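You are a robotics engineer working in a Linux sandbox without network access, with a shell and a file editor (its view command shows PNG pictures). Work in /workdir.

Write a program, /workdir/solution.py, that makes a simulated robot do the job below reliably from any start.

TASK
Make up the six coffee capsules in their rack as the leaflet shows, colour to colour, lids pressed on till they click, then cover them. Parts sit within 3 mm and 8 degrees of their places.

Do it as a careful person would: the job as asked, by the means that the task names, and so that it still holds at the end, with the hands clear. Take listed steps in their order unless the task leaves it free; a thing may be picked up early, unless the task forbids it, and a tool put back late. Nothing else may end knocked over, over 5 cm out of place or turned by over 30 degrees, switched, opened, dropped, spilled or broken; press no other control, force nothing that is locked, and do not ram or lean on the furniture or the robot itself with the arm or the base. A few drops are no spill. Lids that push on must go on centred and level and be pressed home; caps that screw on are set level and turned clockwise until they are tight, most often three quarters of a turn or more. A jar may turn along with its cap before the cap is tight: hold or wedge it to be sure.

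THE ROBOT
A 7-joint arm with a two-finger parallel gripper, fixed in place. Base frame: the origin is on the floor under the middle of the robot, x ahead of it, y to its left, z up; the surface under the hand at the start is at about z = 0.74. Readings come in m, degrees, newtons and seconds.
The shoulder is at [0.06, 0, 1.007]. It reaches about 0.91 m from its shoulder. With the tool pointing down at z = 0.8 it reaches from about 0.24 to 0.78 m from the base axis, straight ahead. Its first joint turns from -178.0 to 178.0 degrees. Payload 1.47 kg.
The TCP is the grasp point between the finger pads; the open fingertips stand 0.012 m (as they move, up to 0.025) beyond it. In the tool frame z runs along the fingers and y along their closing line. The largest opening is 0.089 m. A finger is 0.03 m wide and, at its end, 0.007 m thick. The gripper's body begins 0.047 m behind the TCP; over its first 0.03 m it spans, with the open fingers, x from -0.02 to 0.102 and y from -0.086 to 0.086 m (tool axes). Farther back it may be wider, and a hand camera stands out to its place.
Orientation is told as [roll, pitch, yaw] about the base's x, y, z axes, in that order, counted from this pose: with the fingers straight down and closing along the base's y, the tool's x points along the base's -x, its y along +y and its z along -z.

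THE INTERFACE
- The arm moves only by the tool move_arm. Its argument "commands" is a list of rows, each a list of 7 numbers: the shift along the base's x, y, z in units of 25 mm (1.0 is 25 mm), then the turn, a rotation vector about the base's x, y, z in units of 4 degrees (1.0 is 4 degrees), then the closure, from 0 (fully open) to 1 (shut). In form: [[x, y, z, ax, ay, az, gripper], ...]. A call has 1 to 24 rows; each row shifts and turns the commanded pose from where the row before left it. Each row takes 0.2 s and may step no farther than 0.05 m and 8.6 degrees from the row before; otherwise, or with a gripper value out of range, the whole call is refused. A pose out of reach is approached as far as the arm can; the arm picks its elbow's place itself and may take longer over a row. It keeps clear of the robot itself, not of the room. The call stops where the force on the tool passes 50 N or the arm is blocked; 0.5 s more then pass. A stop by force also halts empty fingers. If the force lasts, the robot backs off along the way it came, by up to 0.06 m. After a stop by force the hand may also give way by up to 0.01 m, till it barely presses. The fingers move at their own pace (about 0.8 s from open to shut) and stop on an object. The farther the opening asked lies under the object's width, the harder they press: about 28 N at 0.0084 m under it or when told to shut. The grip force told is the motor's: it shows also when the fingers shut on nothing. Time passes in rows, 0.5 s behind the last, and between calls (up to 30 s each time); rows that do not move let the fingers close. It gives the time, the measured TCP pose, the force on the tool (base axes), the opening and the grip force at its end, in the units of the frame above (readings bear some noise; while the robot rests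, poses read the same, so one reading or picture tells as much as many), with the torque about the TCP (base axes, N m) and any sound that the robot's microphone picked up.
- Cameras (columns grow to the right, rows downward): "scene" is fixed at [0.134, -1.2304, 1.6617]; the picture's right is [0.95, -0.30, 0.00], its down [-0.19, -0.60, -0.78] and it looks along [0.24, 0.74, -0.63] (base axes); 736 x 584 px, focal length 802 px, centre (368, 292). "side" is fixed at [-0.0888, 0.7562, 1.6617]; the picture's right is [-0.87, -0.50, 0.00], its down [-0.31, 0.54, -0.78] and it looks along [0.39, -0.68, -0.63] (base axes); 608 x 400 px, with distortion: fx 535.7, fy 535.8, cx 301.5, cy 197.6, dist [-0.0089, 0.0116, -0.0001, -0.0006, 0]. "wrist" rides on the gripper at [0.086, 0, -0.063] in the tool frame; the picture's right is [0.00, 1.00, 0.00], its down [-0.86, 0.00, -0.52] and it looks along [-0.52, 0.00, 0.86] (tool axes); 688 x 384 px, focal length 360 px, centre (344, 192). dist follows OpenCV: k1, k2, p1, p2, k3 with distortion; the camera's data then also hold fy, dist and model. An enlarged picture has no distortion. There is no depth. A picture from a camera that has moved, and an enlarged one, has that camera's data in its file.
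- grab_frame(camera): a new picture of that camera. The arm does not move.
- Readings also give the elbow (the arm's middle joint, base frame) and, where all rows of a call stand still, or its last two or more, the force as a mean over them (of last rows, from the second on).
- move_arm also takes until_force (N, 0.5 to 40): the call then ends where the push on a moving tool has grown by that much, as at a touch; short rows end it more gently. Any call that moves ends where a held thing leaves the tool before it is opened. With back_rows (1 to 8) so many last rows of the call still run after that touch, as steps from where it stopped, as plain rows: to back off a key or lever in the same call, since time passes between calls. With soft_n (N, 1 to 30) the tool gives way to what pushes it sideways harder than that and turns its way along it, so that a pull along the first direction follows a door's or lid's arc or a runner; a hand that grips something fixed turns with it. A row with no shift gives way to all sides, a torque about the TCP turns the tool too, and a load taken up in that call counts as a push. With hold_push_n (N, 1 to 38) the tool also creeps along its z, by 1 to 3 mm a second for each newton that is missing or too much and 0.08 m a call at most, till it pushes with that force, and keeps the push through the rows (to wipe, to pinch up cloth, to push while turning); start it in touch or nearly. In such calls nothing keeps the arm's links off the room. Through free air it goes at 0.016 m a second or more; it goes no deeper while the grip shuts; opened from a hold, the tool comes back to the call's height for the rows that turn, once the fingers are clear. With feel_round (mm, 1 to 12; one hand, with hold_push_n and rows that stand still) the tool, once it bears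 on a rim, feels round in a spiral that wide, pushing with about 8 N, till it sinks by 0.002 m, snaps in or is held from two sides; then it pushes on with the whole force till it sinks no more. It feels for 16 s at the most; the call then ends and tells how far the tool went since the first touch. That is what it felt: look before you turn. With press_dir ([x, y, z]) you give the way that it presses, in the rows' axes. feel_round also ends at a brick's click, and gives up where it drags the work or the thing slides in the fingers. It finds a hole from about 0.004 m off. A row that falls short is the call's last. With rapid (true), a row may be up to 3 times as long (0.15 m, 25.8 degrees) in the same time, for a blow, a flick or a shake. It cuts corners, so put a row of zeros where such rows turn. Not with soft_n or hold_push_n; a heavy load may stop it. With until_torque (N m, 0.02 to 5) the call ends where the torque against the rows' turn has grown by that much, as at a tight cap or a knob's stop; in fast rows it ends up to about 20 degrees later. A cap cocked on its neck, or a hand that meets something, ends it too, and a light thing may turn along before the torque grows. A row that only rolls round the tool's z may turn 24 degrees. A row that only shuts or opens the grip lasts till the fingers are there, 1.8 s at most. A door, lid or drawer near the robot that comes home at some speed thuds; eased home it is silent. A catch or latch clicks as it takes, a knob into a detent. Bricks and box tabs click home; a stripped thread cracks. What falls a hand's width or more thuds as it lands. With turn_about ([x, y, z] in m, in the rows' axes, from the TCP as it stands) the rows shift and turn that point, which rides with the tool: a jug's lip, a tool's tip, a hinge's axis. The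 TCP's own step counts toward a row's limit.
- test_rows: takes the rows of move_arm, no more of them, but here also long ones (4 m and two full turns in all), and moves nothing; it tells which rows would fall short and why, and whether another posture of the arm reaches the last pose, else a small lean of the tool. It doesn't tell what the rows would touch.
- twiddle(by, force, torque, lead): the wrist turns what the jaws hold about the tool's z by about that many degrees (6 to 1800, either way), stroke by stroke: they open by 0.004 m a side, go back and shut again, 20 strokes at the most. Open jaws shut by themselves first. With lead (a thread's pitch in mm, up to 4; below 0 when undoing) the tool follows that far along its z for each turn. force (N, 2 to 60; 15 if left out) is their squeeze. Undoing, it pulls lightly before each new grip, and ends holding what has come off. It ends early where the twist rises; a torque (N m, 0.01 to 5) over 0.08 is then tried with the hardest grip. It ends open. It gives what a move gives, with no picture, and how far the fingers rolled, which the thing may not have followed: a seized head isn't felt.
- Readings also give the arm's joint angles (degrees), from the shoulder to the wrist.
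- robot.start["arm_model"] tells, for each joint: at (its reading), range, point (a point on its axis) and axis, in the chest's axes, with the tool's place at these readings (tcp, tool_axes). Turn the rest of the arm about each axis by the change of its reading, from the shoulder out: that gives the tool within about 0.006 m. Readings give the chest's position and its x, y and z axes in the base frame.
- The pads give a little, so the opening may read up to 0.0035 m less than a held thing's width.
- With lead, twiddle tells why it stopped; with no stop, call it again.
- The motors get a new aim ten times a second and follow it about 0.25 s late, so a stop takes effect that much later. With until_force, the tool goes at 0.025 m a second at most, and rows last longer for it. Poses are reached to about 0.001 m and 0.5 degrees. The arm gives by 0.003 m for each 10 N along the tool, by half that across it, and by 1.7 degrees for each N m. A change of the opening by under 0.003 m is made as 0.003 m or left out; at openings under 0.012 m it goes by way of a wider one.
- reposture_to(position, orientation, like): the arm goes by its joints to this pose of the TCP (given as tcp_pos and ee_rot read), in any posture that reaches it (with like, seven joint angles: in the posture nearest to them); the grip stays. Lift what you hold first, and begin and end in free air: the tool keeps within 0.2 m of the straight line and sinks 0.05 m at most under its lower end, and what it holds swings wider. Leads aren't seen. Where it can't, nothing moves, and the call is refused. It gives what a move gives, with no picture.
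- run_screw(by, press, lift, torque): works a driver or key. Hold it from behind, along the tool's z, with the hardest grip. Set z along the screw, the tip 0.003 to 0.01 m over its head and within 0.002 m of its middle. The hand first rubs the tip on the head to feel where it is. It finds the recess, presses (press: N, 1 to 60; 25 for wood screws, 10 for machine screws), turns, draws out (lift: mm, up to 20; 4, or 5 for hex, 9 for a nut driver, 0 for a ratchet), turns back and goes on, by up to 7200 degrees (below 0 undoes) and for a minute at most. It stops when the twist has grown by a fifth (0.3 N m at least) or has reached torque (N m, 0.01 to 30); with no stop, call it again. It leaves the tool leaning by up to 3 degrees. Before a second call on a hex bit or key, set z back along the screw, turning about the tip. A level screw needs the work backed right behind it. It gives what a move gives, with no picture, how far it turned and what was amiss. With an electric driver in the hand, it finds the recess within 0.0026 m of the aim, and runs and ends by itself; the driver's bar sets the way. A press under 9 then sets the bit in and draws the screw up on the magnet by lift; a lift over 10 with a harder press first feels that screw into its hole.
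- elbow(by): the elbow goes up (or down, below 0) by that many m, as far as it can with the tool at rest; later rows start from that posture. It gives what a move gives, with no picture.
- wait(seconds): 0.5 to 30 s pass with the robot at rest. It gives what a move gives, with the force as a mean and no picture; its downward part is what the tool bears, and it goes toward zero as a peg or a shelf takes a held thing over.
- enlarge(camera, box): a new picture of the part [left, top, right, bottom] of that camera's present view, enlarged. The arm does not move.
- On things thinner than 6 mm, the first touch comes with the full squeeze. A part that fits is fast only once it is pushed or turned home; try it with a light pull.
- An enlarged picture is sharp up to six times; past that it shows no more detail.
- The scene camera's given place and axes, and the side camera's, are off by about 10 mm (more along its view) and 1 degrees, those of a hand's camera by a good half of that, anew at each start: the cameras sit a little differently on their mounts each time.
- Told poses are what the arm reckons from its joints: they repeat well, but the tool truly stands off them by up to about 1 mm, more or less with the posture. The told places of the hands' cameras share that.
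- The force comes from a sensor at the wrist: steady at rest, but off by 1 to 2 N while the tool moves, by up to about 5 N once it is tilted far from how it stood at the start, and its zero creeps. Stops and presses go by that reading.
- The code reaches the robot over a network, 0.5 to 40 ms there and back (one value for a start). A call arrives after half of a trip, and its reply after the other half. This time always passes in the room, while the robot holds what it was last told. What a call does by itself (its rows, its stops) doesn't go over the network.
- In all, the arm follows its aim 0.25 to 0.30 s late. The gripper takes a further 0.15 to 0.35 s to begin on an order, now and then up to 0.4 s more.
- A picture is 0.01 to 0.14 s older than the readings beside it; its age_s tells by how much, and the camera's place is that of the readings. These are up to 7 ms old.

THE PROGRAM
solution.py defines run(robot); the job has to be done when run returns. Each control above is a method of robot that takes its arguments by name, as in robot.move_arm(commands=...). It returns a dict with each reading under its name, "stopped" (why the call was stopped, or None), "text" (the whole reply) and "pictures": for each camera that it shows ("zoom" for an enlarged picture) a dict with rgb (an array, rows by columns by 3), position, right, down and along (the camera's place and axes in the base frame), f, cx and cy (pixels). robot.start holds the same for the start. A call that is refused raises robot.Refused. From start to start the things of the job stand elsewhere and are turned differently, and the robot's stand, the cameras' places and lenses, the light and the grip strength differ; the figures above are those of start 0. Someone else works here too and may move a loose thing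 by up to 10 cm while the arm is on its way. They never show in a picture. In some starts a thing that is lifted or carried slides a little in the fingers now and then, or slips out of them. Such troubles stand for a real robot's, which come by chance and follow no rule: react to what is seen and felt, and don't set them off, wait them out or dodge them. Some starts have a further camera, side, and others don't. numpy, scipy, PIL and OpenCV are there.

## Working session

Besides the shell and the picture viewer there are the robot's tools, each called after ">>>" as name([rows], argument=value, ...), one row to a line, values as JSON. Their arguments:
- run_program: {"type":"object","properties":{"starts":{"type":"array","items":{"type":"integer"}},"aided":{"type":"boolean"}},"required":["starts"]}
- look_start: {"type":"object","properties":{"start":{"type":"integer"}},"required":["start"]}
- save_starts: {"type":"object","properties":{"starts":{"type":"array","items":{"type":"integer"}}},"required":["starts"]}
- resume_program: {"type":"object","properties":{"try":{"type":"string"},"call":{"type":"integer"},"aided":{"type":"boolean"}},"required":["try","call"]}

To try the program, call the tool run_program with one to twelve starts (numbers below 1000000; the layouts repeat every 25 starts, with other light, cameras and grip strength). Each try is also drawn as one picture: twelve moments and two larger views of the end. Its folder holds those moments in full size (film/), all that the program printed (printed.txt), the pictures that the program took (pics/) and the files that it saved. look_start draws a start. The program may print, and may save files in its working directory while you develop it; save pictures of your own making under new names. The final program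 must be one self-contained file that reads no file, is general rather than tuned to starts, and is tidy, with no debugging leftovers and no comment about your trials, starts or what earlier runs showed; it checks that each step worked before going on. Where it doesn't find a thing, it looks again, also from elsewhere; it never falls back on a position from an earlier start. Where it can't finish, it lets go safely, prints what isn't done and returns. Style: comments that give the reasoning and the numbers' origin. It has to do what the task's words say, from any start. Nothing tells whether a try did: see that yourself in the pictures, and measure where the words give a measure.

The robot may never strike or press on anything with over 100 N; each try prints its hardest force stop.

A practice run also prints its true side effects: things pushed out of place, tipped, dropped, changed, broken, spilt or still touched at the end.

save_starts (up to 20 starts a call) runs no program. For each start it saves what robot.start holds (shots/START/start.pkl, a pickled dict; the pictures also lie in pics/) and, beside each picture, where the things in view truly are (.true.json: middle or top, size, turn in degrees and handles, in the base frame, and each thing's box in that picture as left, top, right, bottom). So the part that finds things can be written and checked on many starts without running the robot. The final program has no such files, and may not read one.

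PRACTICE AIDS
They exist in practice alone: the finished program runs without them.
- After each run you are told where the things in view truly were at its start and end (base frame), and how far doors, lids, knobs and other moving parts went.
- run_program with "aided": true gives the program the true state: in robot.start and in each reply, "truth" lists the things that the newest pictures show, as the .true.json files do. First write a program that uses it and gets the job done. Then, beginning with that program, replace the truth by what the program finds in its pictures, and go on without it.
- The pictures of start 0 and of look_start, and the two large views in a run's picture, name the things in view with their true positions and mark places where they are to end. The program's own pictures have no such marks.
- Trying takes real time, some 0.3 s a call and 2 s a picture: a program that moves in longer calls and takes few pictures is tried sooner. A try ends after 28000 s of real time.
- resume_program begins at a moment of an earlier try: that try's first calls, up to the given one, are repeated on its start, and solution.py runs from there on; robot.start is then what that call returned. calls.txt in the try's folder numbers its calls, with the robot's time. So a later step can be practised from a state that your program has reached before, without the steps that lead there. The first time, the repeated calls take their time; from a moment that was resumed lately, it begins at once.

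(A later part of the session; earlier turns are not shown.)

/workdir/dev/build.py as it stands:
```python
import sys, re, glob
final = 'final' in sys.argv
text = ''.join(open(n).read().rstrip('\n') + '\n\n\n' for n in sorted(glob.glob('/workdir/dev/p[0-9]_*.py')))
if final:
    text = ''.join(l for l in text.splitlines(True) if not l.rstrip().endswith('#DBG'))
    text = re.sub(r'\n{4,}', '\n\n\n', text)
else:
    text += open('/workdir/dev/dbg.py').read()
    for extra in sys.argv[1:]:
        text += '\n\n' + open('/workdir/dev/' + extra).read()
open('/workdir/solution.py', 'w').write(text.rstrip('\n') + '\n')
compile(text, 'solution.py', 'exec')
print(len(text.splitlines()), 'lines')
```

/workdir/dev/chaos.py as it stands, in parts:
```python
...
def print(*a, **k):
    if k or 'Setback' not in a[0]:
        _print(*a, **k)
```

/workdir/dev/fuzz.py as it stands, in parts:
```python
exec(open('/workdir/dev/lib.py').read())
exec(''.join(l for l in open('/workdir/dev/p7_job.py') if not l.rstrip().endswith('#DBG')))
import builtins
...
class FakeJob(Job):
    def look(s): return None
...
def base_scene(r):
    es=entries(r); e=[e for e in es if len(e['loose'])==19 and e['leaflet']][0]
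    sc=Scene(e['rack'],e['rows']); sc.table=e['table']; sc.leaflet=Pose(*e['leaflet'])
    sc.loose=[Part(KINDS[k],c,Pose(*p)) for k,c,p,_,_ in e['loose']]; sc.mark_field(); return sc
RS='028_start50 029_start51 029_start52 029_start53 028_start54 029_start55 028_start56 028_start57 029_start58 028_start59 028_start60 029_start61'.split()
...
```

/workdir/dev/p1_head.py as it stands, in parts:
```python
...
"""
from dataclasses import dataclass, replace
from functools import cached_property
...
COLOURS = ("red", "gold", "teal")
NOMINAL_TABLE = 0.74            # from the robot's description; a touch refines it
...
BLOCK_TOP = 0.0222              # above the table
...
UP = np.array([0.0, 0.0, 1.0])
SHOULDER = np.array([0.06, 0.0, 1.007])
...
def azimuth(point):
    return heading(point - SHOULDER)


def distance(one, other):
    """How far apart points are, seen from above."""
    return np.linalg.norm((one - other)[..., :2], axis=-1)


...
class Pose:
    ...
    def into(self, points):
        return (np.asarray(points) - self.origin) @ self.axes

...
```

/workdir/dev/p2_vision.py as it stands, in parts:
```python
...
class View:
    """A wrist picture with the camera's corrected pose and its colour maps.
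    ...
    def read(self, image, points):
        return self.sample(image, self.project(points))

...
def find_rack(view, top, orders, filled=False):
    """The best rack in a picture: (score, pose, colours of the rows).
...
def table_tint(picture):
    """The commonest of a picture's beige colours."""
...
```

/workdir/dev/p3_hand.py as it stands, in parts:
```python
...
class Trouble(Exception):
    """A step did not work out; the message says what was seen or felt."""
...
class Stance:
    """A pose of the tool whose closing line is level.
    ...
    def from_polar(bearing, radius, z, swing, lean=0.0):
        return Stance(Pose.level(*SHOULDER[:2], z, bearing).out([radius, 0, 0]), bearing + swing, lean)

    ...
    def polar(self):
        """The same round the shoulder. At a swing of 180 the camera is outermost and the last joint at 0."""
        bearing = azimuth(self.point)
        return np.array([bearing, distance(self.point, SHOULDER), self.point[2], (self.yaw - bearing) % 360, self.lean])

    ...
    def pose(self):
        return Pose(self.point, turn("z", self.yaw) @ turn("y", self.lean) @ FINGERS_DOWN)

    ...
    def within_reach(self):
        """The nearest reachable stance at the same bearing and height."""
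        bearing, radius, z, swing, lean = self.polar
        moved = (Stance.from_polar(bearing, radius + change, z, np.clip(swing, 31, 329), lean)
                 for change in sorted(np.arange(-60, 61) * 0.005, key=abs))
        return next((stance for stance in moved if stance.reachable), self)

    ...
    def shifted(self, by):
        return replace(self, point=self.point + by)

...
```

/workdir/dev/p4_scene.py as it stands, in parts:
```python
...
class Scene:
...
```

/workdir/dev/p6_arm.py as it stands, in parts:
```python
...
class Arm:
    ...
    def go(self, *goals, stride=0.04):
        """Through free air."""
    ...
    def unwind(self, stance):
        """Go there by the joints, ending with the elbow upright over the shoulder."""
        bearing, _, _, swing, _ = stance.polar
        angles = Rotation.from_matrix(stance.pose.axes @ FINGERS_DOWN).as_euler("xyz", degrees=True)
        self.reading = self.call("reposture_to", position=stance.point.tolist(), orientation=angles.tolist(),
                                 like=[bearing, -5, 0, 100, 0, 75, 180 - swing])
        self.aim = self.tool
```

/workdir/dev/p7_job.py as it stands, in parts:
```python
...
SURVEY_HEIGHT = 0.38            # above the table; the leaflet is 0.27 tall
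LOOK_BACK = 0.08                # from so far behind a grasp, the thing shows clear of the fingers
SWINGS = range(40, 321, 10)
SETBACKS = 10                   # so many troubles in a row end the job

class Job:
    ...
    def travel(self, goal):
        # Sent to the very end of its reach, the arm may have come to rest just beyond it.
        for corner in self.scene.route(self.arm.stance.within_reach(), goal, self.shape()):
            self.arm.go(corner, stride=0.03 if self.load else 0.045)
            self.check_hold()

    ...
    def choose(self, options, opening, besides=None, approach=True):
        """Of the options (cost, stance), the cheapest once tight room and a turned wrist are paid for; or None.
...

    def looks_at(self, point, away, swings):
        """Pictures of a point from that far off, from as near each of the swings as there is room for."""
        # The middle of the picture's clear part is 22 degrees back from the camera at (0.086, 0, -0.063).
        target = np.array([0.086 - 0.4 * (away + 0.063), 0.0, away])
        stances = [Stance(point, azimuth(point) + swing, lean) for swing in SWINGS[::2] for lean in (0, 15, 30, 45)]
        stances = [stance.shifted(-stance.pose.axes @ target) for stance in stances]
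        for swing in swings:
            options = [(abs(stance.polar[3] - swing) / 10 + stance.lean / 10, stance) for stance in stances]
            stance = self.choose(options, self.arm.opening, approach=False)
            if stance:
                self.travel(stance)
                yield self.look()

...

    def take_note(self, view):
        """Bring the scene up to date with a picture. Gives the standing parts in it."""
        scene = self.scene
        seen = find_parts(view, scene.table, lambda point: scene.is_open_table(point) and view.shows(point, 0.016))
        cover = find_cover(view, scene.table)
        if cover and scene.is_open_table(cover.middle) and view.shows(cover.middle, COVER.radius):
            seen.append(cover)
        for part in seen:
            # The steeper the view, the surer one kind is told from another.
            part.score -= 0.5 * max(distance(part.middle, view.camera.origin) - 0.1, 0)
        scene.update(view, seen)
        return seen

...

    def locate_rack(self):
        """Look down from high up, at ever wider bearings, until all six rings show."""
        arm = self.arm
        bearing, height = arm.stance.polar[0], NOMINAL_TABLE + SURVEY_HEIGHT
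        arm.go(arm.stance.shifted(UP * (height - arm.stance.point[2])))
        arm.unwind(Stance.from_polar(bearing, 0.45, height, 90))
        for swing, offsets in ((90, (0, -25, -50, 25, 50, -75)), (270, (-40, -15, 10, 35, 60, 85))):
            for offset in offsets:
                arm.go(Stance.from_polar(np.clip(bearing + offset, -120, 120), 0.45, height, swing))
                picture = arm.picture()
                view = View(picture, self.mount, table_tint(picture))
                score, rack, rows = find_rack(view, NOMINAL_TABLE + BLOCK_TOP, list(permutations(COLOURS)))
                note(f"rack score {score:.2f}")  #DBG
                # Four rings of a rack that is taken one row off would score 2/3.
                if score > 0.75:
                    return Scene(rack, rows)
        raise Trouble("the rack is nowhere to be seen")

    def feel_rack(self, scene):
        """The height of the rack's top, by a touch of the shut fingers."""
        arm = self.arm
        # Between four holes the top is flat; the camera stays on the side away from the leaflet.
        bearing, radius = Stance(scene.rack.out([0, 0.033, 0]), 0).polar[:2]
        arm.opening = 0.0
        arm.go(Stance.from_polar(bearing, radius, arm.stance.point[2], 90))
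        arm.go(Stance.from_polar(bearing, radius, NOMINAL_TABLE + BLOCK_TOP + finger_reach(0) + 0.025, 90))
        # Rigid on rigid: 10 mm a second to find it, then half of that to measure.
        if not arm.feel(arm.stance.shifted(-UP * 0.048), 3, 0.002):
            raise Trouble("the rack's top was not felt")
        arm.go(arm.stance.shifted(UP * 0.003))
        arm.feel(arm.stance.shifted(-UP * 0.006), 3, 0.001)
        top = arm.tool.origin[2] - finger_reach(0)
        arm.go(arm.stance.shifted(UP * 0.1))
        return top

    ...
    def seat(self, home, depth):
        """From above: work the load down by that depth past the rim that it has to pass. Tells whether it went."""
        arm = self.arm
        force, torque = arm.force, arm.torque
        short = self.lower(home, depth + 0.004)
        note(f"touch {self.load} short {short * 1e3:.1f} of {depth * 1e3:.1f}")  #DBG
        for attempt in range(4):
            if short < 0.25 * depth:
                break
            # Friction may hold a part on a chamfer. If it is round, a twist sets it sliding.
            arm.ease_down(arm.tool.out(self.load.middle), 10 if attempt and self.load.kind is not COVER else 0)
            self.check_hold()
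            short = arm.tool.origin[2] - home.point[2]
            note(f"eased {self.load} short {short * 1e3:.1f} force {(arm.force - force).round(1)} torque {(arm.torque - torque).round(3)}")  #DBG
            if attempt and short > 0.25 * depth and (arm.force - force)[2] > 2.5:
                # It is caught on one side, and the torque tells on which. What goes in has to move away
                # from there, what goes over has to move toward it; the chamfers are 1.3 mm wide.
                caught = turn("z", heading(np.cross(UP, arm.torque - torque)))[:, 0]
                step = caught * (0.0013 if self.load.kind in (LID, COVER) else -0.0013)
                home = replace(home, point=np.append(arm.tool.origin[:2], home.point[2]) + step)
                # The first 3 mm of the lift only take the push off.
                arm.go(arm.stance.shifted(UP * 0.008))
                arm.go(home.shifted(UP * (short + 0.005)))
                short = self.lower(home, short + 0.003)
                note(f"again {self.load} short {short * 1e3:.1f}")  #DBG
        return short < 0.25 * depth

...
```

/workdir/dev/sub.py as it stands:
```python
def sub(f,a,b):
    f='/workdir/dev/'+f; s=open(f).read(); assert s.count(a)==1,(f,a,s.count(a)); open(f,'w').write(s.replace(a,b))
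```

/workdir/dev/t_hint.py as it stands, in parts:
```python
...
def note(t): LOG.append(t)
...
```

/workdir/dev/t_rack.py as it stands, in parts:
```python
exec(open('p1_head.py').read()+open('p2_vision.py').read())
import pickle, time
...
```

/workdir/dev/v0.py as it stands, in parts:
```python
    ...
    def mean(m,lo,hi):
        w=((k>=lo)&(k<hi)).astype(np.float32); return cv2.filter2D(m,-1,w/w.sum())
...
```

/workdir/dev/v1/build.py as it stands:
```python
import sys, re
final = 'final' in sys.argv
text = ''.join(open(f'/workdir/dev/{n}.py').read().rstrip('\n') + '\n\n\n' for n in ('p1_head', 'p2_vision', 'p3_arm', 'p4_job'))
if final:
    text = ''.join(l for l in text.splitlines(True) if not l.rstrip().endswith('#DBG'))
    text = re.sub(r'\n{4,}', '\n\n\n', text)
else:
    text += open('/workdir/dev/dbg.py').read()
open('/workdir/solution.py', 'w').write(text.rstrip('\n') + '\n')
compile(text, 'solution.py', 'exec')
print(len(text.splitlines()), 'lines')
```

View /tmp/a.png

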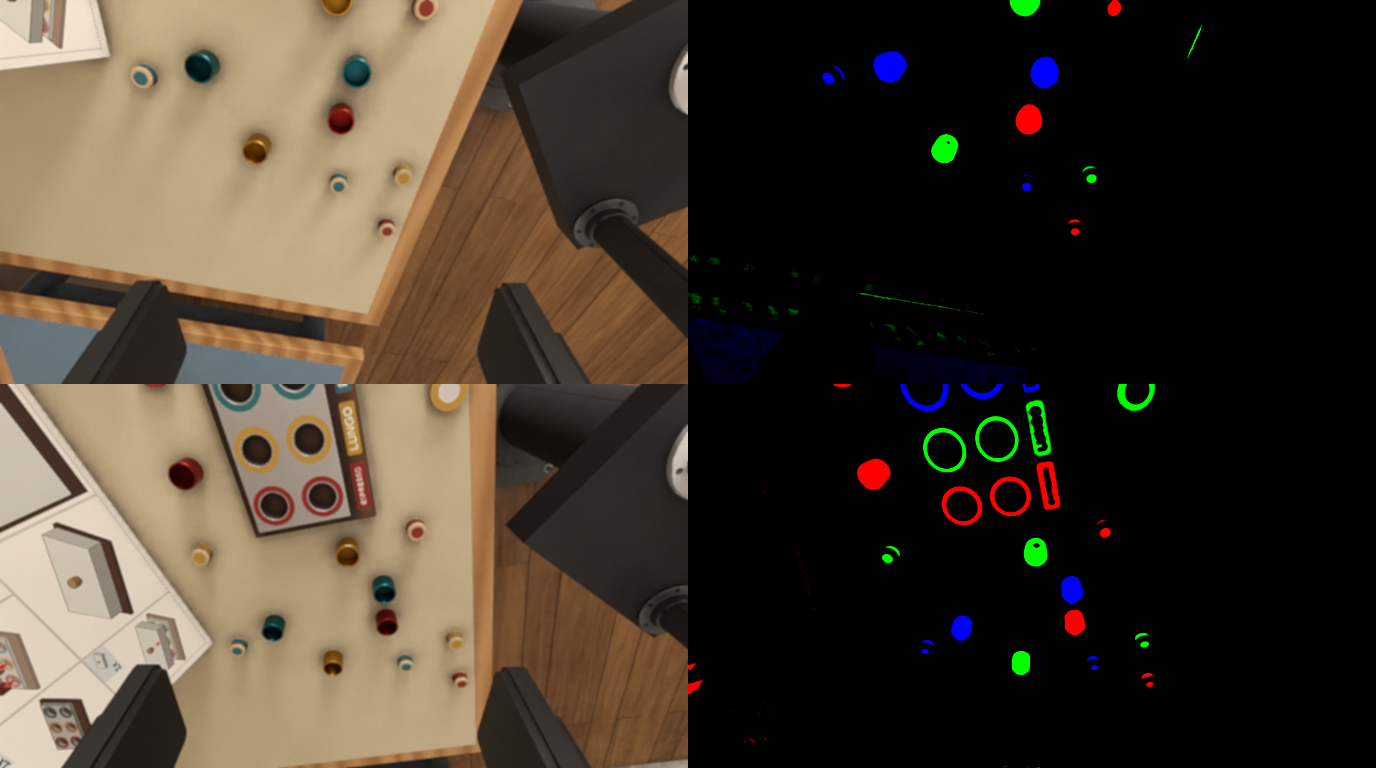

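```bash
cd /workdir/dev; python3 - <<'EOF'
from sub import sub
sub('p1_head.py', '''from dataclasses import''', '''from contextlib import suppress
from dataclasses import''')
sub('p7_job.py', '''SWINGS = range(40, 321, 10)
''', '''LOOK_AHEAD = {90: 14, 270: -14}     # by swing: the camera sees so much bearing ahead of the hand, from high up
REAR = 100                      # beyond this bearing the hand comes near the robot's own mast
SWINGS = range(40, 321, 10)
''')
s=open('p7_job.py').read()
a=s.index('    def looks_at('); b=s.index('    def take_note(')
s=s[:a]+'''    def look_from(self, stance):
        """A picture from there, as a list: an empty one if the hand cannot get there."""
        try:
            self.travel(stance)
        except Trouble as trouble:
            print(f"A look is left out: {trouble}.")
            return []
        return [self.look()]

    def looks_at(self, point, away, swings):
        """Pictures of a point from that far off, from as near each of the swings as there is room for."""
        # The middle of the picture's clear part is 22 degrees back from the camera at (0.086, 0, -0.063).
        target = np.array([0.086 - 0.4 * (away + 0.063), 0.0, away])
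        stances = [Stance(point, azimuth(point) + swing, lean) for swing in SWINGS[::2] for lean in (0, 15, 30, 45)]
        stances = [stance.shifted(-stance.pose.axes @ target) for stance in stances]
        for swing in swings:
            options = [(abs(stance.polar[3] - swing) / 10 + stance.lean / 10, stance) for stance in stances]
            stance = self.choose(options, self.arm.opening, approach=False)
            if stance:
                yield from self.look_from(stance)

    def sweep(self, swing):
        """Pictures of the whole table, from high up; each overlaps the next by more than half."""
        middle, radius = Stance(self.scene.rack.origin, 0).polar[:2]
        # The parts stand more to the rack's left than to its right.
        bearings = np.unique(np.clip(middle + np.arange(-47, 62, 18) - LOOK_AHEAD[swing], -REAR, REAR))
        if self.arm.stance.polar[0] > bearings.mean():
            bearings = bearings[::-1]
        height = self.scene.table + SURVEY_HEIGHT
        for bearing in bearings:
            yield from self.look_from(Stance.from_polar(bearing, np.clip(radius, 0.42, 0.55), height, swing))

'''+s[b:]
a=s.index('    def locate_rack('); b=s.index('    def feel_rack(')
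s=s[:a]+'''    def locate_rack(self):
        """Look down from high up, at one bearing after another, until all six rings show."""
        arm, height = self.arm, NOMINAL_TABLE + SURVEY_HEIGHT
        arm.go(arm.stance.shifted(UP * (height - arm.stance.point[2])).within_reach())
        # The work lies somewhere between the hand and straight ahead.
        likely = arm.stance.polar[0] / 2
        # Where the arm finds no way by its joints, rows will do.
        with suppress(Trouble):
            arm.unwind(Stance.from_polar(np.clip(2 * likely, -75, 75), 0.45, height, 90))
        for swing, ahead in LOOK_AHEAD.items():
            # The rack shows whole over some 20 degrees of bearing.
            bearings = list(range(-90, 91, 15))
            while bearings:
                bearing = bearings.pop(np.abs(np.add(bearings, ahead) - likely).argmin())
                arm.go(Stance.from_polar(bearing, 0.45, height, swing))
                picture = arm.picture()
                view = View(picture, self.mount, table_tint(picture))
                score, rack, rows = find_rack(view, NOMINAL_TABLE + BLOCK_TOP, list(permutations(COLOURS)))
                note(f"rack score {score:.2f}")  #DBG
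                # Four rings of a rack that is taken one row off would score 2/3; one row alone scores 1/3.
                if score > 0.75:
                    return Scene(rack, rows)
                if score > 0.3:
                    likely = azimuth(rack.origin)
        raise Trouble("the rack is nowhere to be seen")

'''+s[b:]
open('p7_job.py','w').write(s)
sub('p7_job.py', '''            if short < 0.25 * depth:
                break
''', '''            # Heights are known to 1.5 mm, so once a twist has not helped, over half the way will do.
            if short < (0.25 if attempt < 2 else 0.45) * depth:
                break
''')
sub('p7_job.py', "if attempt and short > 0.25 * depth and", "if attempt and short > 0.45 * depth and")
sub('p7_job.py', "        return short < 0.25 * depth", "        return short < 0.45 * depth")
EOF
python3 - <<'EOF'
exec(open('/workdir/dev/fuzz.py').read().split("if __name__")[0])
for r in RS:
    try: sc=base_scene(r)
    except IndexError: continue
    b=azimuth(sc.rack.origin); A=[azimuth(p.middle)-b for p in sc.loose]; R=[distance(p.middle,SHOULDER) for p in sc.loose]; L=np.array([sc.rack.into(p.middle) for p in sc.loose])
    print(r[-2:],'rack b %.0f r %.2f yaw %.0f'%(b,distance(sc.rack.origin,SHOULDER),sc.rack.yaw),'parts b %.0f..%.0f r %.2f..%.2f'%(min(A),max(A),min(R),max(R)),L.min(0)[:2].round(2),L.max(0)[:2].round(2))
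EOF
```

```text
50 rack b -27 r 0.43 yaw 0 parts b -36..67 r 0.24..0.74 [-0.22 -0.42] [0.18 0.48]
51 rack b -7 r 0.39 yaw 0 parts b -46..66 r 0.21..0.59 [-0.2 -0.4] [0.12 0.48]
52 rack b -25 r 0.48 yaw -0 parts b -44..67 r 0.27..0.80 [-0.19 -0.43] [0.2  0.42]
53 rack b 0 r 0.49 yaw 0 parts b -41..45 r 0.30..0.75 [-0.19 -0.4 ] [0.21 0.41]
54 rack b 39 r 0.61 yaw 45 parts b -40..43 r 0.41..0.80 [-0.22 -0.42] [0.18 0.45]
55 rack b 44 r 0.50 yaw 45 parts b -36..50 r 0.35..0.74 [-0.16 -0.41] [0.14 0.44]
56 rack b 44 r 0.55 yaw 45 parts b -37..44 r 0.36..0.85 [-0.19 -0.39] [0.22 0.5 ]
57 rack b 38 r 0.51 yaw 45 parts b -35..48 r 0.32..0.76 [-0.2  -0.33] [0.22 0.5 ]
58 rack b 39 r 0.55 yaw 45 parts b -37..39 r 0.37..0.78 [-0.19 -0.33] [0.15 0.44]
59 rack b 7 r 0.44 yaw -0 parts b -53..50 r 0.27..0.66 [-0.18 -0.41] [0.17 0.46]
60 rack b 33 r 0.51 yaw 45 parts b -32..57 r 0.34..0.77 [-0.19 -0.3 ] [0.16 0.42]
61 rack b 0 r 0.49 yaw -0 parts b -49..50 r 0.30..0.78 [-0.19 -0.39] [0.25 0.51]
```

```bash
cd /workdir/dev; python3 build.py; python3 fuzz.py 0 3
```

```text
1982 lines
0 50 undone 0 downs 0 span 0.632 3s 0 []
1 51 undone 0 downs 0 span 0.558 3s 0 []
2 52 undone 0 downs 2 span 0.612 7s 0 []
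```

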